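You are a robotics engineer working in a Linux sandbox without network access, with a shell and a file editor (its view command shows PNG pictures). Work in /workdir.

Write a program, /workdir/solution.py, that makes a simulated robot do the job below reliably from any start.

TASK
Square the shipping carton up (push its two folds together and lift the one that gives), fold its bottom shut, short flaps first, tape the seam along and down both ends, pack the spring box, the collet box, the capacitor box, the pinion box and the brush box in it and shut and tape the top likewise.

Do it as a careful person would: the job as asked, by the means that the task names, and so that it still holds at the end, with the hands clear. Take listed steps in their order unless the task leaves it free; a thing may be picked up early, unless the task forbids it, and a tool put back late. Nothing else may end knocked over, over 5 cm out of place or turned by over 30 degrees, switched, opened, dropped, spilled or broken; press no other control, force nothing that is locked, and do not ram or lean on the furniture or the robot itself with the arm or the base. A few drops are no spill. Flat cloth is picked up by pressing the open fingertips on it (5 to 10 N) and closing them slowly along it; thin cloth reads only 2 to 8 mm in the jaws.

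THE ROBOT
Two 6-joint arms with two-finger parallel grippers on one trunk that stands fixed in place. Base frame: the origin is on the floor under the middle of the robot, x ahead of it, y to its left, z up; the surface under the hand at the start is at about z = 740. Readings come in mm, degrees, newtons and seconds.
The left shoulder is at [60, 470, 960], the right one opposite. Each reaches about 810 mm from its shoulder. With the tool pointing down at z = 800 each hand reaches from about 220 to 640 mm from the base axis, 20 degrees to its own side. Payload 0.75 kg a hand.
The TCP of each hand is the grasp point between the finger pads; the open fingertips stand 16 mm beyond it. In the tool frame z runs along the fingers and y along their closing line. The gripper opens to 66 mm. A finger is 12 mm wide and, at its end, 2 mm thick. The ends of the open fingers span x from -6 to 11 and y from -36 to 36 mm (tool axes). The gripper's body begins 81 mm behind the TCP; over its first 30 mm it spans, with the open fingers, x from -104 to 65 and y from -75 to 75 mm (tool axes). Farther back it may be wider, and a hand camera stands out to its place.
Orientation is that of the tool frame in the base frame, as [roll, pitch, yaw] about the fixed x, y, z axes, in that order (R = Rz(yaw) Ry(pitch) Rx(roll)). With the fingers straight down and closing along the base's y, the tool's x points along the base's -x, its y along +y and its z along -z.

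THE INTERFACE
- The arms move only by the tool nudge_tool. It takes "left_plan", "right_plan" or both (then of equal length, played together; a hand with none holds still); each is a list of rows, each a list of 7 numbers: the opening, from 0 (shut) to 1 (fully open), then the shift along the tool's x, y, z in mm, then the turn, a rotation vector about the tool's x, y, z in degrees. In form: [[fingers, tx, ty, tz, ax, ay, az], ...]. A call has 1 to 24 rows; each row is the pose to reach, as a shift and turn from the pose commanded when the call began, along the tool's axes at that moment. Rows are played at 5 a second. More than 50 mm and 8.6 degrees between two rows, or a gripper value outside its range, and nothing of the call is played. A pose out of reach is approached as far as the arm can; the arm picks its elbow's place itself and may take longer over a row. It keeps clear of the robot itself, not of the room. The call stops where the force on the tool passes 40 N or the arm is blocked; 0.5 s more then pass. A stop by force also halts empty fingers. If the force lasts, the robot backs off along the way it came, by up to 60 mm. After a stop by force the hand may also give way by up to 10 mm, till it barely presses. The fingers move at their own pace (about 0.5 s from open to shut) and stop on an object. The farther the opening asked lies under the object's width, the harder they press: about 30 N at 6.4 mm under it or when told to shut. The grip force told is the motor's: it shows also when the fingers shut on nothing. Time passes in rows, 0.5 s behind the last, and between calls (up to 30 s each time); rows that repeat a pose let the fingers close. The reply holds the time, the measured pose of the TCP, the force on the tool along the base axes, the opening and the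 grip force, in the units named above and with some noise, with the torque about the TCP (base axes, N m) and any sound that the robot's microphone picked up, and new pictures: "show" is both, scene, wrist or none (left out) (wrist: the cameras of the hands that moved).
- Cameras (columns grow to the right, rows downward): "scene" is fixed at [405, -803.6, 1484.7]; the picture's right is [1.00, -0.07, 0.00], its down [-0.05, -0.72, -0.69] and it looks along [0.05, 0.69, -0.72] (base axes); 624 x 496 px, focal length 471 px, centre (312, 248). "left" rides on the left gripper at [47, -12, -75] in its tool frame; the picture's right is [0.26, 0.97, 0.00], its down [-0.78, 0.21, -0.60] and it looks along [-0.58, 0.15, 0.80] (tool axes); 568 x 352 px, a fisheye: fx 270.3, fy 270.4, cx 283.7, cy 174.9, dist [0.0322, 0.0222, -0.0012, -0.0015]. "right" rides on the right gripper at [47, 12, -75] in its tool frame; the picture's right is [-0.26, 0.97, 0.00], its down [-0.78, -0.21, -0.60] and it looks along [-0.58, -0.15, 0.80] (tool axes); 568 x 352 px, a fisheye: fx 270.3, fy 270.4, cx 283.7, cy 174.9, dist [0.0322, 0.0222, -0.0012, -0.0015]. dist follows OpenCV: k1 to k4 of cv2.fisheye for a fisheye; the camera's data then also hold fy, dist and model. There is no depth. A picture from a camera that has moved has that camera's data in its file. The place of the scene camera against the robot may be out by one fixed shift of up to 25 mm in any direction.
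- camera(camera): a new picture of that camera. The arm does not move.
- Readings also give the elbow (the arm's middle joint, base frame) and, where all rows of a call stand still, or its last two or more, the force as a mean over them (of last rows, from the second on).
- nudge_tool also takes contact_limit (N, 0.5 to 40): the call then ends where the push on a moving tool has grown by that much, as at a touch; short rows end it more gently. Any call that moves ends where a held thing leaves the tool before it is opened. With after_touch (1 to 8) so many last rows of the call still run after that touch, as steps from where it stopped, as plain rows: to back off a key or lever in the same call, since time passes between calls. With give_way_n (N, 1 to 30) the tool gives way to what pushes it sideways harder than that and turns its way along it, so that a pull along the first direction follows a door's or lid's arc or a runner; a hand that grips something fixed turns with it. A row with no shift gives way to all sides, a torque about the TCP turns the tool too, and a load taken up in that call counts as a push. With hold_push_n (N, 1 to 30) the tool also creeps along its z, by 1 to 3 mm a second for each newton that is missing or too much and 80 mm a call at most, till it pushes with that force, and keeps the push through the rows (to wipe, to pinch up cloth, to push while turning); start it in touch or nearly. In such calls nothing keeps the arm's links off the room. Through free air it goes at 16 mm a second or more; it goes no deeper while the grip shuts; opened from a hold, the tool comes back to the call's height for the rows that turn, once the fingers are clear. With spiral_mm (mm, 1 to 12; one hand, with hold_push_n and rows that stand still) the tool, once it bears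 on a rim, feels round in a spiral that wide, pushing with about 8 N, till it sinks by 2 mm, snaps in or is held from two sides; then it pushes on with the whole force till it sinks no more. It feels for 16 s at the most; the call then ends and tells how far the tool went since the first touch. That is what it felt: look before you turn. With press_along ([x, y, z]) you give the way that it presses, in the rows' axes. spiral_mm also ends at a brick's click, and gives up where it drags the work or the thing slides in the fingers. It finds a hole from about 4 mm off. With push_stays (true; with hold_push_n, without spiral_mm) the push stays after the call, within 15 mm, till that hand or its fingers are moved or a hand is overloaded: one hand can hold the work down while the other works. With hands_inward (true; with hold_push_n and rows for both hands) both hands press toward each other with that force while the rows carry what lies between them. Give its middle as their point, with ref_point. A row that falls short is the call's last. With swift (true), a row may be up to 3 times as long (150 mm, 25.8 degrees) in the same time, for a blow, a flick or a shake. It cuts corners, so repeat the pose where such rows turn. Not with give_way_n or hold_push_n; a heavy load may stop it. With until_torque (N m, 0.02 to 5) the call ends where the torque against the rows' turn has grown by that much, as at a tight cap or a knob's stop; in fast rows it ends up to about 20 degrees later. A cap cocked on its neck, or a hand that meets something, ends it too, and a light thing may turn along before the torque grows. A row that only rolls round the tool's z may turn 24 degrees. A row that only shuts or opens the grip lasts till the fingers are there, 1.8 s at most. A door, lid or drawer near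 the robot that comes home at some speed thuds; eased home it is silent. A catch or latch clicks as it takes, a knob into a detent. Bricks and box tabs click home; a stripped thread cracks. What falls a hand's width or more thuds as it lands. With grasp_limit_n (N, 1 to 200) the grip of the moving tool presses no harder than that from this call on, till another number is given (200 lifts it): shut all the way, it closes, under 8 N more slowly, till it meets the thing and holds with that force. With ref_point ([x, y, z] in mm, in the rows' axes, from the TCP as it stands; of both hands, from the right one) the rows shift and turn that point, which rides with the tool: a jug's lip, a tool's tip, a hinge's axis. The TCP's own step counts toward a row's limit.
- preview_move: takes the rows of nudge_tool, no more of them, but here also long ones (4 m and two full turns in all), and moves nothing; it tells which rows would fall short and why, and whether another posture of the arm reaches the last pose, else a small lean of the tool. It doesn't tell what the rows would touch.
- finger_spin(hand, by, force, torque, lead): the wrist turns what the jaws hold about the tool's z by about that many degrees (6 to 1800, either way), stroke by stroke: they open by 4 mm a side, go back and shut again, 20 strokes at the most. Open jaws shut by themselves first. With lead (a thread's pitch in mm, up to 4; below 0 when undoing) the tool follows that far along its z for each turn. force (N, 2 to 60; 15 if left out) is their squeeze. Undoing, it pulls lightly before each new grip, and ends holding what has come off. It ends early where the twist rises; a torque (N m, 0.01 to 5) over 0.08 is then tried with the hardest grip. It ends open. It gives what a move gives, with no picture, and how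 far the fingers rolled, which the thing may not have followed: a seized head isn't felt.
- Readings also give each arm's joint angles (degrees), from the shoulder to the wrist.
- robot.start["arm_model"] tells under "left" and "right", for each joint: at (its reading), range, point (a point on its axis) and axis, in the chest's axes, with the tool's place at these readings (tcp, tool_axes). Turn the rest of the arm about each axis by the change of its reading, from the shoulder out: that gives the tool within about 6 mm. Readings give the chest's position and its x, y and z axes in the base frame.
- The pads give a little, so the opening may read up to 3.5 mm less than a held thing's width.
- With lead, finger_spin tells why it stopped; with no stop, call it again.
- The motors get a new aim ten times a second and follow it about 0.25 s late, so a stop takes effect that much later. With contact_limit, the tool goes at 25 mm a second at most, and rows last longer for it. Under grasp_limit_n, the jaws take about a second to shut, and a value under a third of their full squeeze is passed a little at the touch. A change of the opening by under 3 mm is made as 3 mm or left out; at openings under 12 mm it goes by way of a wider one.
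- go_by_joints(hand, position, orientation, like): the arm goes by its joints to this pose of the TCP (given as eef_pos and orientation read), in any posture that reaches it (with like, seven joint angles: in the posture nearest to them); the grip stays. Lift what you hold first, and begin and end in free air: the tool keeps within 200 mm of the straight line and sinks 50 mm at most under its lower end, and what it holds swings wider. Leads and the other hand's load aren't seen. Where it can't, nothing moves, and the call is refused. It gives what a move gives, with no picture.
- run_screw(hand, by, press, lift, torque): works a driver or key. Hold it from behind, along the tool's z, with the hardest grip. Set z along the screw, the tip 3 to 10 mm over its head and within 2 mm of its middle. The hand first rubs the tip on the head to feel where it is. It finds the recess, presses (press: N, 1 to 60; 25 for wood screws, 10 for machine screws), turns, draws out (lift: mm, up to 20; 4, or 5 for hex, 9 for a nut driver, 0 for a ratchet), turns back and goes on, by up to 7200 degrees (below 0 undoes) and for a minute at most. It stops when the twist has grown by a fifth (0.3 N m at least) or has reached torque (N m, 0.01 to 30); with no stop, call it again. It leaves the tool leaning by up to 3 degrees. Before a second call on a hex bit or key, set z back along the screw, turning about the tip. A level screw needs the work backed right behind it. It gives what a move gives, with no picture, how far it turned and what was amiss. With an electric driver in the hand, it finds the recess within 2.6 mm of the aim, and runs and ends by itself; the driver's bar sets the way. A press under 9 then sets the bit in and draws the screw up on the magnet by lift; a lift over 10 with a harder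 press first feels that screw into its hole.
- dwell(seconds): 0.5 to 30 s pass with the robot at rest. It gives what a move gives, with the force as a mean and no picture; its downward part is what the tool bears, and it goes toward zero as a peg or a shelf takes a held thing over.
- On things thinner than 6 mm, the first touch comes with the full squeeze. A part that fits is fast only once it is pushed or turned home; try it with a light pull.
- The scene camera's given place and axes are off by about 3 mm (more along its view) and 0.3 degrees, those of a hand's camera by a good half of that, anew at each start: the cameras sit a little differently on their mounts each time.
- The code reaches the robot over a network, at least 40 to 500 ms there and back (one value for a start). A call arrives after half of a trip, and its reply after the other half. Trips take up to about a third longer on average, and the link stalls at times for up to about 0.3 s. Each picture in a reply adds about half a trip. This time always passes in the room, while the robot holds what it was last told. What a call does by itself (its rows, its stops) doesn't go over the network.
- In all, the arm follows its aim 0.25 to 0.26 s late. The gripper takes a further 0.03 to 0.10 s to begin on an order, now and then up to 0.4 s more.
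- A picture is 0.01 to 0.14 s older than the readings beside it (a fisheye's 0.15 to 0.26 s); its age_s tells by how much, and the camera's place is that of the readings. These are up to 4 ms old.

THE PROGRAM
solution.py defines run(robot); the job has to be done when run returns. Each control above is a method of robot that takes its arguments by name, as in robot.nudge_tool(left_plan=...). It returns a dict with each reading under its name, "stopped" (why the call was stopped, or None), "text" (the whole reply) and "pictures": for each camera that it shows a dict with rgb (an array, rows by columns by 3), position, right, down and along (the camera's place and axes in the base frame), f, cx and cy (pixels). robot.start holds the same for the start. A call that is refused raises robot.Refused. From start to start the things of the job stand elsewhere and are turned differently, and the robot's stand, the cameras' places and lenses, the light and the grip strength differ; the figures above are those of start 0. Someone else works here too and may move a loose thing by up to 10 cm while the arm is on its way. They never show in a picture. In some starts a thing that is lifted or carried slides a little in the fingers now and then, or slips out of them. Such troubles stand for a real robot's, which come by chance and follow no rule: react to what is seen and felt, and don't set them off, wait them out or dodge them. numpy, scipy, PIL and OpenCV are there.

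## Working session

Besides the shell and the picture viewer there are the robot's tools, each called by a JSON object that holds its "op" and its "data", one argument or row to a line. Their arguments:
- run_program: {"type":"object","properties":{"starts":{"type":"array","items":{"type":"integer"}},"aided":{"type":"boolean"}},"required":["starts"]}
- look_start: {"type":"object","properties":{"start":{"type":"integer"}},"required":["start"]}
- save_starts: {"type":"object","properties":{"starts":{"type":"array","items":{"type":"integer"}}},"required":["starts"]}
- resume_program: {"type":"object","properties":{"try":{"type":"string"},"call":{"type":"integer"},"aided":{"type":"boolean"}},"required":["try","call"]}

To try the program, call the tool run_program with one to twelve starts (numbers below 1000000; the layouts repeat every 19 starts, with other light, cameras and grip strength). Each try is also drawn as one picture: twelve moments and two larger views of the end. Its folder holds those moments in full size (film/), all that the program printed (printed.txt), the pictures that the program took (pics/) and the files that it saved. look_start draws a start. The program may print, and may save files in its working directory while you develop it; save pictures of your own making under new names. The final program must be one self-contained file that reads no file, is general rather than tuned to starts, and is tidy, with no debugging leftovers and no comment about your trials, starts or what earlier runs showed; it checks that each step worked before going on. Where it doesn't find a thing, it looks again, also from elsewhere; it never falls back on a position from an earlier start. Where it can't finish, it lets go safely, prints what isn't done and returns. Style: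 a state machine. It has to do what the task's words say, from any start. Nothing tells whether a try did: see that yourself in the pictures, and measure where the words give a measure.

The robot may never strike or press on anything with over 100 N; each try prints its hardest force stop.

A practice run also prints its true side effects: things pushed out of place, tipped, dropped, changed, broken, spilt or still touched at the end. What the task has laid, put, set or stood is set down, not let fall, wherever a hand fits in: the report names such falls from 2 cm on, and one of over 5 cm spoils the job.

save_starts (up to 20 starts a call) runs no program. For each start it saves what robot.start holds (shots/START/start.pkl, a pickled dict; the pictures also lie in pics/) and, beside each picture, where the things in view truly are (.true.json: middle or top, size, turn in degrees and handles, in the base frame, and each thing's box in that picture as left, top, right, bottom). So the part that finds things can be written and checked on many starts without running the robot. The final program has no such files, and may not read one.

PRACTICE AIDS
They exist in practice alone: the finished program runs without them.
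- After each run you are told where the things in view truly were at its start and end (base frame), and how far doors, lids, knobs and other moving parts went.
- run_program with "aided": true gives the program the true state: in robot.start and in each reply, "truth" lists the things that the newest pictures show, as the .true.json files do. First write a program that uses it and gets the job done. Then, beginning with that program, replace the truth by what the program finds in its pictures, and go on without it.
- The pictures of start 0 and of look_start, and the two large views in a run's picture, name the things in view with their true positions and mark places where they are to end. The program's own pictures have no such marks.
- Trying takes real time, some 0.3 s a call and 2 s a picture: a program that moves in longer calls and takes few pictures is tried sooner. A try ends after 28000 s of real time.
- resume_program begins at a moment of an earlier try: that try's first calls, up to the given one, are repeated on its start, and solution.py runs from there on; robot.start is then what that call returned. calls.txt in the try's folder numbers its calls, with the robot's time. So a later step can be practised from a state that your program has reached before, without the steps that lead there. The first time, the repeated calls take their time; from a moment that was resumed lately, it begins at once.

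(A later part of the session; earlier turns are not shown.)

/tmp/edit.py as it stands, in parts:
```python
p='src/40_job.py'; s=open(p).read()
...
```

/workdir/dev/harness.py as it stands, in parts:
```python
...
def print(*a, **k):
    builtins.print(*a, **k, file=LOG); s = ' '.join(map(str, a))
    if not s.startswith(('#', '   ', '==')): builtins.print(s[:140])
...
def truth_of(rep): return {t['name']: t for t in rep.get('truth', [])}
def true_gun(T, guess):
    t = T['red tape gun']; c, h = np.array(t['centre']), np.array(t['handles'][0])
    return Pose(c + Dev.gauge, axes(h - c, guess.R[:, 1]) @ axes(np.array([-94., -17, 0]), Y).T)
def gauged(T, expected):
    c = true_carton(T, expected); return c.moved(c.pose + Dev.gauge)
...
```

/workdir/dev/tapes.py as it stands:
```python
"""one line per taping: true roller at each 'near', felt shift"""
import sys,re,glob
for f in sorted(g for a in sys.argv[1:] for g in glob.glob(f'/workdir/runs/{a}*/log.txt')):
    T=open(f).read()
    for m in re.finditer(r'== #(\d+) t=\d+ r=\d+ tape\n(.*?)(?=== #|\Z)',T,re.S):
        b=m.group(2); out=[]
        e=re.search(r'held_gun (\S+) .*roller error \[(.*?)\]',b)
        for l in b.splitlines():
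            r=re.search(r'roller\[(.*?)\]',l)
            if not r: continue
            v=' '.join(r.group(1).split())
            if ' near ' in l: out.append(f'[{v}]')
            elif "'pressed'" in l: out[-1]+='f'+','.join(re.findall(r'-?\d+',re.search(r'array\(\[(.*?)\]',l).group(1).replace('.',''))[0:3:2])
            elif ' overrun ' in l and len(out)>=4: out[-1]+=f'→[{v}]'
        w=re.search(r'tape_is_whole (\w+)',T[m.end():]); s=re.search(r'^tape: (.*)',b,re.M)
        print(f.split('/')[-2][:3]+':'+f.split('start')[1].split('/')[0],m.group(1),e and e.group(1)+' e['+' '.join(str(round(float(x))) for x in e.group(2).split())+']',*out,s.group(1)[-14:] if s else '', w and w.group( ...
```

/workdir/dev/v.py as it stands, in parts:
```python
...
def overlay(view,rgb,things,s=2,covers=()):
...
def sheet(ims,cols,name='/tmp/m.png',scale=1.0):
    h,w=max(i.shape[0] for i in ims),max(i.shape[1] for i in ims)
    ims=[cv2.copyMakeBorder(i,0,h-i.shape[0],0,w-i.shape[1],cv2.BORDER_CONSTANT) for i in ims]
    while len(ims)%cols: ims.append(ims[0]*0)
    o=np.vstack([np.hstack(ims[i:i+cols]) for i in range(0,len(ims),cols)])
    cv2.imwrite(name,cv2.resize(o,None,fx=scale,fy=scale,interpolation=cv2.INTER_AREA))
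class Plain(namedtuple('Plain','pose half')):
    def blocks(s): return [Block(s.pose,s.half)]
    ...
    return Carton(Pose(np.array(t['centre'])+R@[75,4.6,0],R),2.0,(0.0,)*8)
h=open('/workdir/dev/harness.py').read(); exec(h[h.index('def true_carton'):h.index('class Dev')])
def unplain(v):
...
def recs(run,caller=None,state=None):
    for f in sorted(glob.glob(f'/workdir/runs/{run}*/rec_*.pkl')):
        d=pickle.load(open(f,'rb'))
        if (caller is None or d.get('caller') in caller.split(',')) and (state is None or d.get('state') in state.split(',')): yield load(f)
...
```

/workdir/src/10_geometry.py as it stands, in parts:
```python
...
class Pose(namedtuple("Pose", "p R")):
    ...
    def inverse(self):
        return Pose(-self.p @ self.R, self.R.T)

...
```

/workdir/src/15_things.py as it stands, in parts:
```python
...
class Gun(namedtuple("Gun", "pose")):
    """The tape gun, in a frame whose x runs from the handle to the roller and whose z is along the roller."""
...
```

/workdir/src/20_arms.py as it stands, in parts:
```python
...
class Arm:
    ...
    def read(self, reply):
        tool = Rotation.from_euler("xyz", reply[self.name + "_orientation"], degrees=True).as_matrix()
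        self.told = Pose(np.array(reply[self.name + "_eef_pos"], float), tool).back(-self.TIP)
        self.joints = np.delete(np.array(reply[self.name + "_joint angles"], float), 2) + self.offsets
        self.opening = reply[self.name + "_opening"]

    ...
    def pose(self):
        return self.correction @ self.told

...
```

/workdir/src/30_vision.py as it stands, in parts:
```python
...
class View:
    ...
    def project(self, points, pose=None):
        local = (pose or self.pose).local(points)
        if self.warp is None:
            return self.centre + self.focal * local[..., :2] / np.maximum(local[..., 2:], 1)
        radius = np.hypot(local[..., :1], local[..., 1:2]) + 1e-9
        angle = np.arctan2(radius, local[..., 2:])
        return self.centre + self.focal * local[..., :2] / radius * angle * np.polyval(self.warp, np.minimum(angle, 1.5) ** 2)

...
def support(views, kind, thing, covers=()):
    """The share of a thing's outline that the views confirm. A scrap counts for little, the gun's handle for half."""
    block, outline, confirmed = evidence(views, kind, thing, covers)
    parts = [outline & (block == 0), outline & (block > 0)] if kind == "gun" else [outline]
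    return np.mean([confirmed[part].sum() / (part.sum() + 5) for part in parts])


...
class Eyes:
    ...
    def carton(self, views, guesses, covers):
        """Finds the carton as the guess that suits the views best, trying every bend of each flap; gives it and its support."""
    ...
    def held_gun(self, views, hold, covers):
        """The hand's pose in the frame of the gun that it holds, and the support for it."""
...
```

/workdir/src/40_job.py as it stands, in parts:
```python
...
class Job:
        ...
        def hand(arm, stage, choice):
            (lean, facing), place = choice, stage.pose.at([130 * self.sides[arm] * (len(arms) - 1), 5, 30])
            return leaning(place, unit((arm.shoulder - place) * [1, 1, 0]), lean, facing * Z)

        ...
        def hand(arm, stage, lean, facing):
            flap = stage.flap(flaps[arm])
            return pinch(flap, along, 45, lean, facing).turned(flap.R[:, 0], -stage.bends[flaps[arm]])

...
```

{"op": "resume_program", "data": {
  "try": "runs/123_start2042",
  "call": 643,
  "aided": true
}}

```text
start 2042: the program ran to its end; ended at 1767 s after 81 calls; force stops 0; side effects: none; picture: runs/129_start2042/film.png
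truly, at the start (base frame, mm): shipping carton middle [452.0, -83.0, 742.0], turned -93.0 degrees; spring box middle [281.0, 104.0, 753.0], turned -96.0 degrees; shipping carton inside top [410.0, -80.0, 818.0], turned -93.0 degrees; collet box middle [345.0, 268.0, 755.0], turned 63.0 degrees; capacitor box middle [580.0, 114.0, 756.0], turned 108.0 degrees; pinion box middle [503.0, 182.0, 758.0], turned -7.0 degrees; brush box middle [401.0, 151.0, 752.0], turned 77.0 degrees; shipping carton front bottom flap middle [366.0, -78.0, 742.0], turned to 0.0 degrees (shut 90.0, open 0.0); shipping carton left bottom flap middle [372.0, -43.0, 748.0], turned to 0.0 degrees (shut 90.0, open 0.0); shipping carton back bottom flap middle [357.0, -227.0, 751.0], turned to 0.0 degrees (shut 90.0, open 0.0); shipping carton left wall middle [454.0, -48.0, 748.0], turned to 2.0 degrees (shut 90.0, open 0.0); shipping carton right bottom flap middle [359.0, -263.0, 744.0], turned to -0.0 degrees (shut 90.0, open 0.0); shipping carton back wall middle [443.0, -233.0, 751.0], turned to 178.0 degrees (shut 90.0, open 0.0); shipping carton left top flap middle [537.0, -53.0, 748.0], turned to 0.0 degrees (shut 90.0, open 0.0); shipping carton front top flap middle [538.0, -88.0, 742.0], turned to 0.0 degrees (shut 90.0, open 0.0); shipping carton back top flap middle [529.0, -238.0, 751.0], turned to 0.0 degrees (shut 90.0, open 0.0)
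truly, at the end (base frame, mm): shipping carton middle [490.0, -105.0, 790.0], turned -46.0 degrees; spring box middle [366.0, -133.0, 760.0], turned -47.0 degrees; shipping carton inside top [434.0, -158.0, 748.0], turned -46.0 degrees; collet box middle [440.0, -115.0, 761.0], turned 44.0 degrees; capacitor box middle [483.0, -163.0, 763.0], turned 43.0 degrees; pinion box middle [524.0, 256.0, 758.0], turned -90.0 degrees; brush box middle [401.0, 152.0, 752.0], turned 77.0 degrees; shipping carton left top flap middle [358.0, -79.0, 872.0], turned to -1.4 degrees (shut 90.0, open 0.0); shipping carton back top flap middle [360.0, -239.0, 858.0], turned to -59.3 degrees (shut 90.0, open 0.0); shipping carton front top flap middle [515.0, -81.0, 854.0], turned to -65.6 degrees (shut 90.0, open 0.0); shipping carton left wall middle [359.0, -80.0, 790.0], turned to 87.4 degrees (shut 90.0, open 0.0); shipping carton back wall middle [383.0, -216.0, 790.0], turned to 92.6 degrees (shut 90.0, open 0.0); shipping carton right top flap middle [514.0, -241.0, 872.0], turned to -0.0 degrees (shut 90.0, open 0.0); shipping carton left bottom flap middle [387.0, -106.0, 745.0], turned to 89.7 degrees (shut 90.0, open 0.0); shipping carton back bottom flap middle [411.0, -190.0, 742.0], turned to 90.0 degrees (shut 90.0, open 0.0); shipping carton front bottom flap middle [462.0, -131.0, 742.0], turned to 90.1 degrees (shut 90.0, open 0.0)
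truly, parts that move: shipping carton front bottom flap turns from 90 (shut) to 0 (open) degrees: 0 at the start, 0 to 90.1 on the way, 90.1 at the end; shipping carton left bottom flap turns from 90 (shut) to 0 (open) degrees: 0 at the start, 0 to 89.8 on the way, 89.7 at the end; shipping carton back bottom flap turns from 90 (shut) to 0 (open) degrees: 0 at the start, 0 to 90 on the way, 90 at the end; shipping carton left wall turns from 90 (shut) to 0 (open) degrees: 2 at the start, 2 to 87.4 on the way, 87.4 at the end; shipping carton right bottom flap turns from 90 (shut) to 0 (open) degrees: -0 at the start, -0 to 89.8 on the way, 89.7 at the end; shipping carton back wall turns from 90 (shut) to 0 (open) degrees: 178 at the start, 92.6 to 178 on the way, 92.6 at the end; shipping carton left top flap turns from 90 (shut) to 0 (open) degrees: 0 at the start, -1.4 to 0 on the way, -1.4 at the end; shipping carton front top flap turns from 90 (shut) to 0 (open) degrees: 0 at the start, -65.6 to 0 on the way, -65.6 at the end
end r=102 cpu=4
```

```bash
cd /workdir; cut -c1-170 runs/129_start2042/log.txt | head -30; python dev/tapes.py 123_start2039 | cut -c1-200 | head -40; grep -B8 -A6 "STOP" runs/123_start2041/log.txt | cut -c1-200
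```

```text
== #643 t=1590 r=0 pack
   locate cap 0.92 d[-4 -1  0] y0 
#651 ('picked', 'capacitor', (0, 0, 12, 0)) l[1 1 0]o33 C[ 441 -161  790] y-46 t0 w93 b-0/-66/-1/-59
#661 ('down', 'capacitor') l[2 1 0]o32  box[-224  118  -23] y-32 t140
== #666 t=1647 r=33 seek
   find cap 0.89 d[2 2 0] y0 
== #674 t=1662 r=42 pack
   locate cap 0.92 d[-5  0  0] y0 
#683 ('picked', 'capacitor', (0, 0, 0, 0)) l[-1  1 -1]o44 C[ 441 -161  790] y-46 t0 w93 b1/-66/-1/-59
#687 ('down', 'capacitor') l[-2  0  0]o44  box[-203  107  -33] y-24 t180
   locate cap 0.92 d[-5 -1  0] y-1 
== #693 t=1710 r=67 pack
   locate cap 0.92 d[ 4 -4  0] y-0 
#705 ('picked', 'capacitor', (2, -11)) r[ 0 -2 -3]o44 C[ 441 -161  790] y-46 t0 w93 b-0/-66/-1/-59
   locate 0.78 d[ 2 -2  0] y0 w0 b-0/-1/-1/-0  C[ 441 -161  790] y-46 t0 w93 b-0/-66/-1/-59 
#715 ('down', 'capacitor') r[-2 -3  0]o44 C[ 441 -161  790] y-46 t0 w93 b-0/-66/-3/-59 box[ 34  33 -25] y-1 t172
   carton 0.93 d[ 2 -3  0] y0 w-0 b2/-2/-2/-0  C[ 441 -161  790] y-46 t0 w93 b-0/-66/-1/-59 
== #724 t=1766 r=102 pack
end r=102 cpu=4
123:2039 285 0.78 e[15 -2 -2] [129 -3 -33]f-19,0 [97 2 28]f0,-14 [28 -4 13]f0,-14 [-129 0 -27]f17,-14→[-126 -5 -60]  False
123:2039 392 0.79 e[15 -2 -3] [130 -4 -33]f-20,0 [98 0 28]f0,-14 [24 0 14]f0,-14 [-132 6 -23]f20,-14→[-125 -4 -59]  False
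123:2039 501 0.77 e[16 1 -3] [128 -2 -33]f-19,0 [98 0 27]f0,-14 [24 0 14]f0,-14 [-133 1 -24]f22,-14→[-125 0 -59]  True
123:2039 991 0.71 e[-1 -1 3] [136 0 -52]f-23,0 [99 2 12]f0,-0 [24 4 15]f0,0 [-125 1 -19]f6,0→[-126 0 -56]  True
   carton 0.93 d[1 1 0] y1 w-0 b1/0/1/-0  C[ 441 -164  864] y-49 t0 w85 b-0/-2/30/-2 3s
== #133 t=374 r=211 crease_short
#135 (-24, 8, 1) r[-1  0  2]o46 C[ 440 -164  864] y-49 t0 w85 b-0/-2/30/-2
   locate 0.91 d[1 1 0] y1 w-1 b-1/-1/1/0  C[ 440 -164  864] y-49 t0 w85 b-0/-2/30/-2 
#140 rolled r[-3  0 -3]o2 C[ 439 -163  864] y-49 t0 w85 b56/-4/30/-2
   carton 0.94 d[1 1 0] y0 w-0 b2/0/1/0  C[ 441 -165  864] y-49 t0 w84 b30/-4/30/-1 3s
== #149 t=428 r=241 fold_short
   locate 0.89 d[-1  0  0] y0 w-0 b1/-0/-0/0  C[ 441 -164  864] y-49 t0 w84 b30/-4/30/-1 
!! STOP 157 stopped in row 23 (right hand): the arm was blocked (hand on something outside); the commanded pose is now the measured one
fold_short: stopped in row 23 (right hand): the arm was blocked (hand on something outside); the commanded pose is now the measured one
   carton 0.95 d[2 0 0] y1 w-0 b0/-0/-1/0  C[ 443 -175  864] y-51 t0 w87 b79/-4/79/-1 3s
== #172 t=496 r=275 fold_short
   locate 0.93 d[-1  0  0] y0 w-1 b0/0/-0/0  C[ 443 -175  864] y-51 t0 w87 b79/-4/79/-1 
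#180 deep l[13  6  7]o0 r[ 1 -2  4]o0 C[ 449 -173  864] y-54 t0 w86 b146/-6/141/-1
   carton 0.95 d[ 2 -1  0] y1 w-0 b0/-1/-1/1  C[ 447 -174  864] y-53 t0 w87 b88/-5/85/-1 3s
```

```bash
cd /workdir; awk '/fold_long/{f=1} f' runs/123_start2039/log.txt | head -62 | cut -c1-210; sed -n '/def take_gun/,/def check_tape/p' src/40_job.py
```

```text
== #253 t=645 r=369 fold_long
#255 [(-53, 42), (15, 32)] l[-2 -1  4]o0 r[ 0  1 -1]o0 C[ 447 -149  864] y-51 t0 w87 b88/-1/86/-1
   locate 0.98 d[ 1 -1  0] y-0 w-1 b-1/1/-2/-0  C[ 447 -149  864] y-51 t0 w87 b88/-1/86/-1 
#261 [0. 0.] l[ 0  1 -6]o0 r[ 0 -3  0]o0 C[ 444 -151  865] y-50 t0 w88 b88/3/87/7
#262 [-0.   0.3] l[ 8  8 -4]o0 r[ 0 -3 -2]o0 C[ 447 -149  864] y-51 t0 w88 b88/11/87/19
#263 [1.7 0.5] l[ 5  7 -5]o0 r[ 0 -2 -2]o0 C[ 447 -149  864] y-50 t0 w88 b88/14/87/19
#264 [3.  0.7] l[ 1  4 -5]o0 r[ 0 -2 -1]o0 C[ 444 -150  864] y-50 t0 w88 b88/16/87/22
#265 [3.3 0.8] l[-5  0 -2]o0 r[ 0 -2 -2]o0 C[ 443 -151  864] y-50 t0 w88 b88/36/88/37
#266 [2.4 0.8] l[-3  2 -1]o0 r[-1 -2 -3]o0 C[ 443 -151  864] y-50 t0 w88 b88/49/88/50
#267 [2.1 0.6] l[-14  -6 -12]o0 r[ 0 -2 -3]o0 C[ 445 -149  864] y-50 t0 w88 b89/78/89/63
#268 [-1.4  0.2] l[-9 -3 -8]o0 r[ 0 -1 -3]o0 C[ 446 -149  864] y-50 t0 w88 b90/87/89/77
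#269 [-2.  -0.4] l[-7 -3  2]o0 r[-2 -3 -3]o0 C[ 445 -149  864] y-50 t0 w88 b90/90/90/90
   carton 0.97 d[ 1 -1  0] y-0 w-0 b1/2/-2/1  C[ 445 -149  864] y-50 t0 w88 b88/53/88/53 
== #276 t=702 r=402 take_gun
   locate han 0.94 at [ 559. -439.  769.] ? 
#283 gripped l[-3  3  1]o66 r[2 3 0]o22 C[ 445 -149  864] y-50 t0 w88 b88/53/88/53
== #285 t=728 r=412 tape
   held_gun 0.78 hold[-56. -17.  -9.] s32 roller error [14.6 -2.  -2.4] 
   locate 0.98 d[-1 -1  0] y-0 w-2 b1/2/-2/-1  C[ 445 -149  864] y-50 t0 w88 b88/53/88/53 
#303 held l[-9 -4  5]o66 r[-2  0  4]o22 C[ 446 -148  864] y-50 t0 w88 b90/90/90/90 roller[156   6  87] lean9 hold[-41 -17  -6] s33
   refine 0.96 d[ 1 -1  0] y0 w-1 b-0/-0/-0/-0  C[ 446 -148  864] y-50 t0 w88 b90/90/90/90 
#307 near l[-9 -4  5]o66 r[1 0 0]o22  roller[129  -3 -33] lean8 hold[-41 -17  -7] s33
#308 ('land', -12) l[-9 -4  5]o66 r[-4  5 -1]o22  roller[128  -2 -36] lean11 hold[-42 -17  -7] s33 rip
#309 ('land', -8) l[-9 -4  5]o66 r[-2  3  0]o23  roller[128  -3 -36] lean13 hold[-43 -17  -7] s33
#310 ('land', 0) l[-9 -4  5]o66 r[ 1 -2  0]o23  roller[127  -4 -36] lean14 hold[-43 -17  -7] s34
#310 ('pressed', array([-19.,   0.,   0.])) l[-9 -4  5]o66 r[ 1 -2  0]o23  roller[127  -4 -36] lean14 hold[-43 -17  -7] s34
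#311 rolled l[-9 -4  5]o66 r[ 0 -1  3]o23  roller[125  -2  -2] lean14 hold[-43 -17  -7] s33 rip
#312 overrun l[-8 -4  5]o66 r[-19  30   0]o22  roller[62  4 20] lean6 hold[-43 -16  -7] s33 rip
#316 near l[-8 -4  5]o66 r[0 1 0]o22  roller[97  2 28] lean14 hold[-43 -17  -6] s33
#317 ('land', -10) l[-8 -4  5]o66 r[ -2  -1 -11]o22  roller[95 -5 15] lean13 hold[-43 -17  -6] s33
#318 ('land', -4) l[-8 -4  5]o66 r[-2  0 -4]o22 C[ 447 -148  864] y-50 t0 w88 b90/90/90/90 roller[95 -2 11] lean13 hold[-43 -17  -7] s33 rip
#319 ('land', 0) l[-8 -4  5]o66 r[-2 -1  0]o22  roller[93 -1 12] lean13 hold[-42 -17  -6] s33
#319 ('pressed', array([  0.,   0., -14.])) l[-8 -4  5]o66 r[-2 -1  0]o22  roller[93 -1 12] lean13 hold[-42 -17  -6] s33
#320 rolled l[-8 -4  5]o66 r[-2  0  0]o22 C[ 447 -149  864] y-51 t0 w88 b90/90/90/90 roller[65 -2 11] lean13 hold[-43 -17  -6] s33 rip
#321 rolled l[-8 -4  5]o66 r[-3 -2  0]o22  roller[36 -4 11] lean13 hold[-43 -17  -7] s33 rip
#322 rolled l[-8 -4  5]o66 r[-1  0  1]o22 C[ 447 -148  864] y-50 t0 w88 b90/90/90/90 roller[ 6  0 11] lean13 hold[-43 -17  -7] s33 rip
#323 overrun l[-8 -4  5]o66 r[-1  0  0]o22  roller[ 7  1 11] lean14 hold[-43 -16  -7] s33
#325 held l[0 1 6]o0 r[-1  2  0]o22 C[ 447 -142  864] y-51 t0 w88 b90/90/90/90 roller[10 -2 30] lean14 hold[-44 -17  -7] s33
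#328 near l[0 1 6]o0 r[ 0 -2 -1]o22  roller[28 -4 13] lean13 hold[-43 -17  -7] s33
#329 ('land', 0) l[0 1 6]o0 r[-1 -3  0]o22  roller[28 -3 11] lean13 hold[-43 -17  -7] s32 rip
#329 ('pressed', array([  0.,   0., -14.])) l[0 1 6]o0 r[-1 -3  0]o22  roller[28 -3 11] lean13 hold[-43 -17  -7] s32
#330 rolled l[0 1 6]o0 r[ 0 -2  0]o22  roller[-10  -5  11] lean13 hold[-43 -17  -7] s33 rip
#331 rolled l[0 1 6]o0 r[ 0 -3  1]o22  roller[-49  -6  11] lean13 hold[-43 -17  -7] s33 rip
#332 rolled l[1 1 6]o0 r[-1 -3  1]o22  roller[-88  -6  11] lean13 hold[-44 -17  -7] s33 rip
#333 overrun l[1 1 6]o0 r[-7  4 -6]o22  roller[-118   -9    4] lean13 hold[-44 -17  -7] s33 rip
#338 near l[1 1 6]o0 r[ 1  0 -5]o22  roller[-129    0  -27] lean56 hold[-45 -18  -6] s33
#339 ('land', -11) l[1 1 6]o0 r[ 5 -4 -1]o22  roller[-126   -5  -29] lean54 hold[-45 -18  -6] s33 rip
#340 ('land', -6) l[1 1 6]o0 r[ 1 -1  0]o23 C[ 447 -143  864] y-51 t0 w88 b90/90/90/90 roller[-125   -5  -34] lean52 hold[-46 -17  -5] s33
#341 ('land', -1) l[1 1 6]o0 r[-3  1  0]o23 C[ 447 -144  864] y-51 t0 w88 b90/90/90/90 roller[-126   -4  -35] lean51 hold[-46 -17  -6] s33
#341 ('pressed', array([ 17.,   0., -14.])) l[1 1 6]o0 r[-3  1  0]o23  roller[-126   -4  -35] lean51 hold[-46 -17  -6] s33
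#342 rolled l[1 1 6]o0 r[-3  1 -1]o23 C[ 447 -144  864] y-50 t0 w88 b90/90/90/90 roller[-124   -4  -55] lean52 hold[-46 -18  -6] s33 rip
#343 overrun l[1 1 6]o0 r[-3  1  0]o23  roller[-126   -5  -60] lean51 hold[-46 -18  -6] s33
#345 cut l[1 1 6]o0 r[ 2  3 -1]o22  roller[-232   47   75] lean23 hold[-45 -16  -5] s33 snap
== #346 t=852 r=494 put_gun
#354 down r[ 7 -3  8]o22  roller[ 411    7 -145] lean83 hold[-49 -17  -9] s68
   locate han 0.92 at [ 563. -444.  769.] ? 
   carton 0.97 d[ 2 -1  0] y0 w-1 b0/-0/0/-0  C[ 447 -144  864] y-50 t0 w88 b90/90/90/90 
== #364 t=903 r=523 check_tape
   tape_is_whole False 
   tape_is_whole False 
check_tape: the tape is not whole
   carton 0.97 d[ 2 -2  0] y0 w-1 b0/-0/0/-0  C[ 447 -144  864] y-50 t0 w88 b90/90/90/90 
    def take_gun(self):
        """Takes the tape gun by its handle; it tips in the jaws till the handle rests against the hand."""
        rig, arm, known = self.rig, self.right, self.gun
        hand = known.pose @ Gun.grip(72)
        rig.begin(arm, {0: [hand.back(100), hand, hand + 190 * Z]}, 1.0)
        misplaced = self.gun_misplaced()
        self.spot_gun(known)
        if self.gun is None or astray(self.gun, known, 30, 12):
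            self.gun_home = self.gun_home if misplaced else None
            raise Setback("the tape gun is not where it was")
        self.gun_home = self.gun_home or self.gun
        hand, self.gun = self.gun.pose @ Gun.grip(72), None
        rig.move({arm: hand.back(50)})
        rig.settle([arm])
        rig.move({arm: hand}, step=12)
        rig.settle([arm])
        rig.jaws({arm: 0.0}, 8, grasp_limit_n=max(22 - 3 * self.tries["take_gun"], 12))
        self.note("gripped")
        if not 16 < arm.opening < 28:
            raise Setback("the fingers have missed the tape gun's handle")
        self.hold_gun(Gun.grip(34))
        rig.move({arm: hand + 190 * Z}, step=10)
        rig.jaws({arm: 0.0}, grasp_limit_n=200)

    def roller(self, place, lean, push=NO_PUSH):
        """The goal that brings the gun's roller to a place in the lid's frame."""
        lid = self.carton.lid
        attitude = lid.R @ axes(-Y, X * sin(lean) - Z * cos(lean))
        gun = Pose(lid.at(place + self.seam_shift) - attitude @ Gun.ROLLER, attitude)
        return Goal(gun @ self.gun_hold, 0.0, lid.R @ push)

    def land(self, place, normal, lean, force):
        """Sets the roller on a face with a force, and notes where the face is felt."""
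        rig, arm = self.rig, self.right
        rig.move({arm: self.roller(place + 20 * normal, lean)}, step=12)
        rig.settle([arm])
        rig.move({arm: self.roller(place + 3 * normal, lean)}, step=5)
        self.note("near")
        for _ in range(4):
            rig.move({arm: self.roller(place, lean, -force * normal)}, step=5)
            short = (arm.pose.at(arm.contact) - arm.target.at(arm.contact)) @ self.carton.lid.R @ normal
            self.seam_shift += short * normal
            self.note(("land", round(short)))
            if abs(self.seam_shift @ normal) > 36:
                raise Setback("the roller does not meet the carton")
            if abs(short) < 2.5:
                return

    def stroke(self, start, end, normal, lean, overrun=0):
        """Rolls tape on between two places on a face; where the tape is not heard to run, it tries beside that."""
        rig, arm = self.rig, self.right
        places = np.linspace(start, end, int(norm(np.subtract(end, start)) / 40) + 2) + Gun.ROLLER_RADIUS * normal
        onward, done, middle = unit(places[1] - places[0]), 0, self.seam_shift[1]
        self.seam_shift[0] = 0
        for aside, force in ((0, 7), (0, 9), (14, 8), (-14, 8)):
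            self.seam_shift[1], done = middle + aside, max(done - 1, 0)
            self.land(places[done], normal, lean, force)
            self.note(("pressed", self.seam_shift.round()))
            for place in places[done + 1:]:
                rips = rig.rips
                rig.move({arm: self.roller(place, lean, onward - force * normal)}, step=5)
                self.note("rolled")
                if rig.rips == rips:
                    break
                done += 1
            else:
                place = place + overrun * onward
                rig.move({arm: self.roller(place, lean, onward - force * normal)}, step=5)
                self.note("overrun")
            rig.move({arm: self.roller(place + 20 * normal, lean)}, step=8)
            if done == len(places) - 1:
                return
        raise Setback("the tape does not take")

    def hold_lid(self, way, force):
        """Presses the long flaps flat with the left hand."""
        self.rig.move({self.left: way[:-1] + [Goal(way[-1], push=-force * Z)]}, step=9)
        self.note("held")
        if abs(self.left.pose.p[2] - way[-1].p[2] - 5) > 15:
            raise Setback("the flaps do not lie flat under the hand")

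    def tape(self):
        """Rolls one strip up the far end, along the seam and down the near end, while the left hand holds the flaps."""
        rig, left, right, lid = self.rig, self.left, self.right, self.carton.lid
        end, self.seam_shift = Carton.LENGTH / 2 + Carton.BOARD, np.zeros(3)
        way = [self.roller(*goal) for goal in (([end + 40, 0, 75], 8), ([end + 30, 0, -55], 8), ([0, 0, 12], 12),
                                               ([-end, 0, 12], 12), ([-end - 30, 0, -55], 55))]
        rig.begin(right, {0: [goal.pose for goal in way]})
        self.peer(left, lid.at([-210, -10, 165]), right.pose.at(right.contact / 2))
        hold, share = self.eyes.held_gun(self.eyes.views("scene", "left"), self.gun_hold, self.carton.blocks())
        if share >= self.eyes.FAINT - 0.1:
            self.hold_gun(hold)
        if self.gun_hold.angle_to(Gun.grip(34)) > 16:
            self.put_gun()
            raise Setback("the tape gun has not tipped against the hand")
        press = leaning(lid.at([-65, 0, 0]), lid.R @ heading(150), 45)
        edges = [self.carton.flap(flap).at([0, 0, Carton.FLAP]) for flap in (Carton.LEFT, Carton.RIGHT)]
        astride = press + (lid.local(edges)[:, 1].mean() - 5) * lid.R[:, 1]
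        rig.begin(left, {0: [astride + 95 * Z, press]}, 1.0)
        self.confirm(left)
        self.expect(self.carton.bent(range(4), 90.0))
        self.fresh_tape = True
        rig.move({left: astride + 62 * Z}, step=12)
        rig.settle([left])
        self.hold_lid([Goal(astride + 35 * Z, push=-7 * Z), press], 20)
        shut, share = self.eyes.refine(self.eyes.views("scene"), "carton", self.guesses[0], self.covers())
        if share >= self.eyes.FAINT:
            self.carton = self.carton.moved(shut.pose)
            self.expect(shut)
        self.stroke([end, 0, -49], [end, 0, -18], X, 8, overrun=24)
        rig.move({right: self.roller([end + 25, 0, 32], 10)}, step=12)
        self.stroke([end - 20, 3, 0], [5, 4, 0], Z, 12)
        aside = leaning(self.carton.lid.at([-10, 56, 0]), lid.R @ heading(135), 45)
        self.hold_lid([press + 25 * Z, Goal(aside + 25 * Z, 0.0), aside], 20)
        self.stroke([20, 4, 0], [18 - end, 5, 0], Z, 12, overrun=20)
        rig.move({right: self.roller([-end - 38, 0, 32], 55)}, step=12, sweep=4)
        self.stroke([-end, 0, -18], [-end, 0, -38], -X, 55, overrun=5)
        self.seam_shift = np.zeros(3)
        rig.move({right: [self.roller([-end - 50, 0, 25], 50), self.roller([-end - 90, 0, 70], 30)]}, step=12)
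        self.note("cut")
        rig.move({left: aside + 100 * Z})
        self.done()

    def put_gun(self):
        """Lays the tape gun down where it was found."""
        rig, arm = self.rig, self.right
        down = self.gun_home.pose @ Gun.grip(72)
        self.park(self.left)
        rig.begin(arm, {0: [down + 190 * Z, down]})
        rig.move({arm: down + 3 * Z}, step=8)
        self.note("down")
        self.hold_gun(None)
        self.gun = self.gun_home
        rig.move({arm: down}, step=5)
        rig.jaws({arm: 0.8})
        rig.move({arm: down.back(110)}, step=15)
        self.spot_gun(self.gun_home)

    def check_tape(self):
```

```bash
cd /workdir; sed -n '/def check_tape/,/def note/p' src/40_job.py; grep -n "def held_gun" -A16 src/30_vision.py; sed -n '/def tape_is_whole/,/^class\|^# ---/p' src/30_vision.py | head -30; sed -n '/class Gun/,/class Handle/p' src/15_things.py; grep -h "held_gun" runs/12[1-3]_*/log.txt | sed 's/.*roller error//' | tr -d '[]' | awk '{printf "%d ", $1}'; cat > /tmp/t.py <<'E'
exec(open('/workdir/dev/v.py').read())
ims=[]
for r in recs('123_start2039',caller='check_tape'):
    for v in r.views: ims.append(np.ascontiguousarray(v.rgb[:,:,::-1]))
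print(len(ims)); sheet(ims[:12],4,scale=0.62)
E
python /tmp/t.py
```

```text
    def check_tape(self):
        """Looks whether the tape runs all along the seam and down both ends; if not, from lower down too, as it may glare."""
        shut, views, self.fresh_tape = self.carton.bent(range(4), 90.0), [], False
        for left, right in (([-300, 90, 200], [225, -160, 165]), ([-270, 130, 130], [215, -170, 100])):
            self.peer(self.left, shut.lid.at(left), shut.lid.at([-80, 0, 0]))
            self.peer(self.right, shut.lid.at(right), shut.lid.at([95, 0, 0]))
            views += self.eyes.views("scene", "left", "right")
            if self.eyes.tape_is_whole(views, shut, 50 if self.tries["check_tape"] < 3 else 30):
                self.carton, self.taped = shut, self.taped + 1
                return self.tries.clear()
        self.expect()
        raise Setback("the tape is not whole")

    def note(self, what):
468:    def held_gun(self, views, hold, covers):
469-        """The hand's pose in the frame of the gun that it holds, and the support for it."""
470-        hand, starts, results = self.arms["right"].pose, [view.x for view in views], []
471-        for pivot in (0, 14, -14, 28):
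472-            def make(x):
473-                return Gun(hand @ Pose(x[:3], from_vector(x[3:] + pivot * Y)) @ hold.inverse())
474-
475-            gun = fit(views, "gun", make, [6, 0.5, 6, 0.3, 10, 0.3], (20, 14, 10, 7, 5, 3, 3), covers)
476-            results.append((gun.pose.inverse() @ hand, support(views, "gun", gun, covers)))
477-            for view, start in zip(views, starts):
478-                view.adjust(start)
479-            if results[-1][1] > self.PLAIN:
480-                break
481-        return max(results, key=lambda result: result[1])
    def tape_is_whole(self, views, carton, depth):
        """Whether a band more orange than the card beside it runs along the seam and so far down both ends."""
        lid = fit(views, "carton", partial(slid, carton), [8, 8, 4], (10, 7, 5, 3, 3)).lid
        end, across = Carton.LENGTH / 2 + Carton.BOARD, np.outer([-58, -50, -42, -10, 0, 10, 42, 50, 58], Y)
        path = [(x * X, Z) for x in range(-100, 101, 20)]
        path += [(side * end * X - z * Z, side * X) for side in (1, -1) for z in range(10, depth + 1, 20)]
        verdicts = []
        for place, normal in path:
            points, surpluses = lid.at(place + across), []
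            for view in views:
                pixels = view.project(points)
                if unit(view.pose.p - lid.at(place)) @ lid.R @ normal > 0.2 and view.shows(pixels).all():
                    orange = view.at(view.chroma, pixels).sum(1)
                    surpluses.append(np.median(orange[3:6]) - np.median(np.delete(orange, [3, 4, 5])))
            verdicts += [max(surpluses) > 0.1] if surpluses else []
        return all(verdicts) and len(verdicts) > 0.75 * len(path)

    def find(self, views, kind, shapes, covers):
        """Finds the gun or a box by its colour, as one of its shapes; gives it and its support, less for a half-hidden box."""
        best = None, 0.0
        colour, radius, turns = ("tape", 63, range(-180, 180, 12)) if kind == "gun" else (kind, 21, range(0, 180, 15))
        for shape in shapes:
            patches = spots(views, colour, shape.pose.p[2], covers)
            for place in [place for place in patches if all(gap(block, place) > 5 for block in covers)][:8]:
                for option in search(views, kind, shape.moved(Pose(place, shape.pose.R)), radius, turns, 2):
                    thing, share = self.refine(views, kind, option, covers, (7, 5, 3, 3))
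                    hidden = 0 if kind == "gun" else min((~view.shows(view.project(thing.footprint()))).sum() for view in views)
                    best = max(best, (thing, share - 0.15 * (hidden + (shape is not shapes[0]))), key=lambda result: result[1])
                if best[1] >= self.SURE:
                    return best
class Gun(namedtuple("Gun", "pose")):
    """The tape gun, in a frame whose x runs from the handle to the roller and whose z is along the roller."""

    ON_SIDE, WEIGHT = 29.0, 5.0
    ROLLER, ROLLER_RADIUS = np.array([141.5, -50.5, 0]), 12.0
    BALLS = np.array([[42, 8, 0, 58], [130, -45, 0, 32], [-40, -17, 0, 25], [-130, -17, 0, 25]], float)

    def moved(self, pose):
        return self._replace(pose=pose)

    def blocks(self):
        """The coloured parts: the handle, and the roll as eight slices."""
        roll = [Block(self.pose @ upright([37, 11, 2], 22.5 * i), np.array([51.0, 10.1, 24])) for i in range(8)]
        return [Block(self.pose @ upright([-89.5, -15.5, 1], 0), np.array([64.0, 10, 18]))] + roll

    @staticmethod
    def grip(slope):
        """The hand's pose in the gun's frame."""
        return Pose(np.array([-50.0, -17, -10]), axes(X * cos(slope) - Z * sin(slope), X))

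    def bulk(self):
        return self.blocks()[:1] + [Block(self.pose @ upright([60, 0, 0], 0), np.array([94.0, 63, 29]))]


class Handle(Gun):
-1 0 -2 0 3 3 0 1 1 0 0 0 5 6 2 2 2 5 4 5 1 1 6 6 2 2 1 1 2 3 6 4 2 4 4 3 2 2 0 -1 1 0 3 2 -3 -1 5 4 -4 13 2 1 4 0 3 1 0 0 3 4 2 14 15 15 -1 1 2 4 3 0 18
```

View /tmp/m.png

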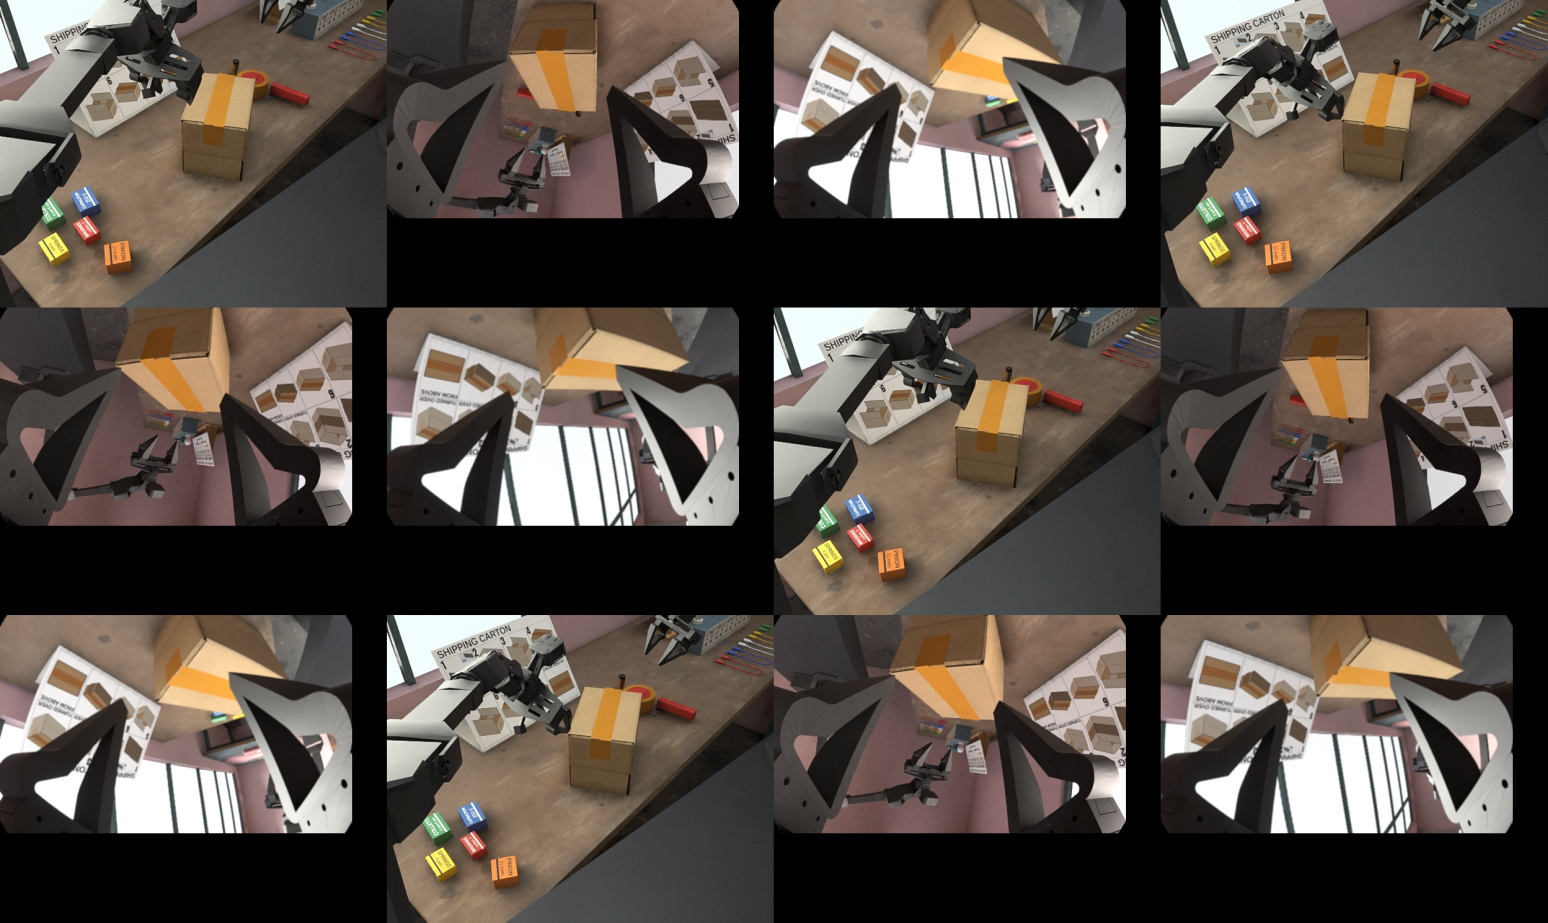

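```bash
cd /workdir; grep "held_gun" runs/12[1-3]_*/log.txt | awk -F'error' '{s=$2; gsub(/[][]/,"",s); split(s,a," "); if (a[1]>9||a[1]<-9) print}' | cut -c1-150; cat > /tmp/t.py <<'E'
exec(open('/workdir/dev/v.py').read())
h=open('/workdir/dev/harness.py').read(); 
ims=[]
class Dev: gauge=None
exec(h[h.index('def true_gun'):h.index('def gauged')])
for run in ['123_start2039']:
  for r in list(recs(run,caller='tape'))[:1]:
    Dev.gauge=r.gauge; hand=r.arms[1].pose
    hold,share=r.E.held_gun(r.views,r.gun_hold,r.carton.blocks())
    g=Gun(hand@hold.inverse()); t=Gun(true_gun(r.truth,g.pose))
    print(r.name,share,hold.p,(t.pose.inverse()@hand).p, support(r.views,'gun',t,r.carton.blocks()))
    for gg in (g,t):
        for v in r.views:
            im=overlay(v,v.rgb,[('gun',gg)],s=3,covers=r.carton.blocks()); c=(v.project(gg.pose.p[None])[0]*3).astype(int)
            x0,y0=max(c[0]-350,0),max(c[1]-250,0); ims.append(im[y0:y0+500,x0:x0+700])
sheet(ims,2)
E
python /tmp/t.py
```

```text
runs/123_start2032/log.txt:   held_gun 0.82 hold[-53. -17.  -5.] s31 roller error [13.4 -0.2 -7.1] 
runs/123_start2039/log.txt:   held_gun 0.78 hold[-56. -17.  -9.] s32 roller error [14.6 -2.  -2.4] 
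runs/123_start2039/log.txt:   held_gun 0.79 hold[-58. -17. -11.] s32 roller error [15.1 -1.8 -2.7] 
runs/123_start2039/log.txt:   held_gun 0.77 hold[-56. -17. -10.] s31 roller error [15.7  1.2 -2.9] 
123_start2039:293 0.7824373768646214 [-56.2 -17.1  -9.1] [-41.5 -17.1  -6.3] 0.73
```

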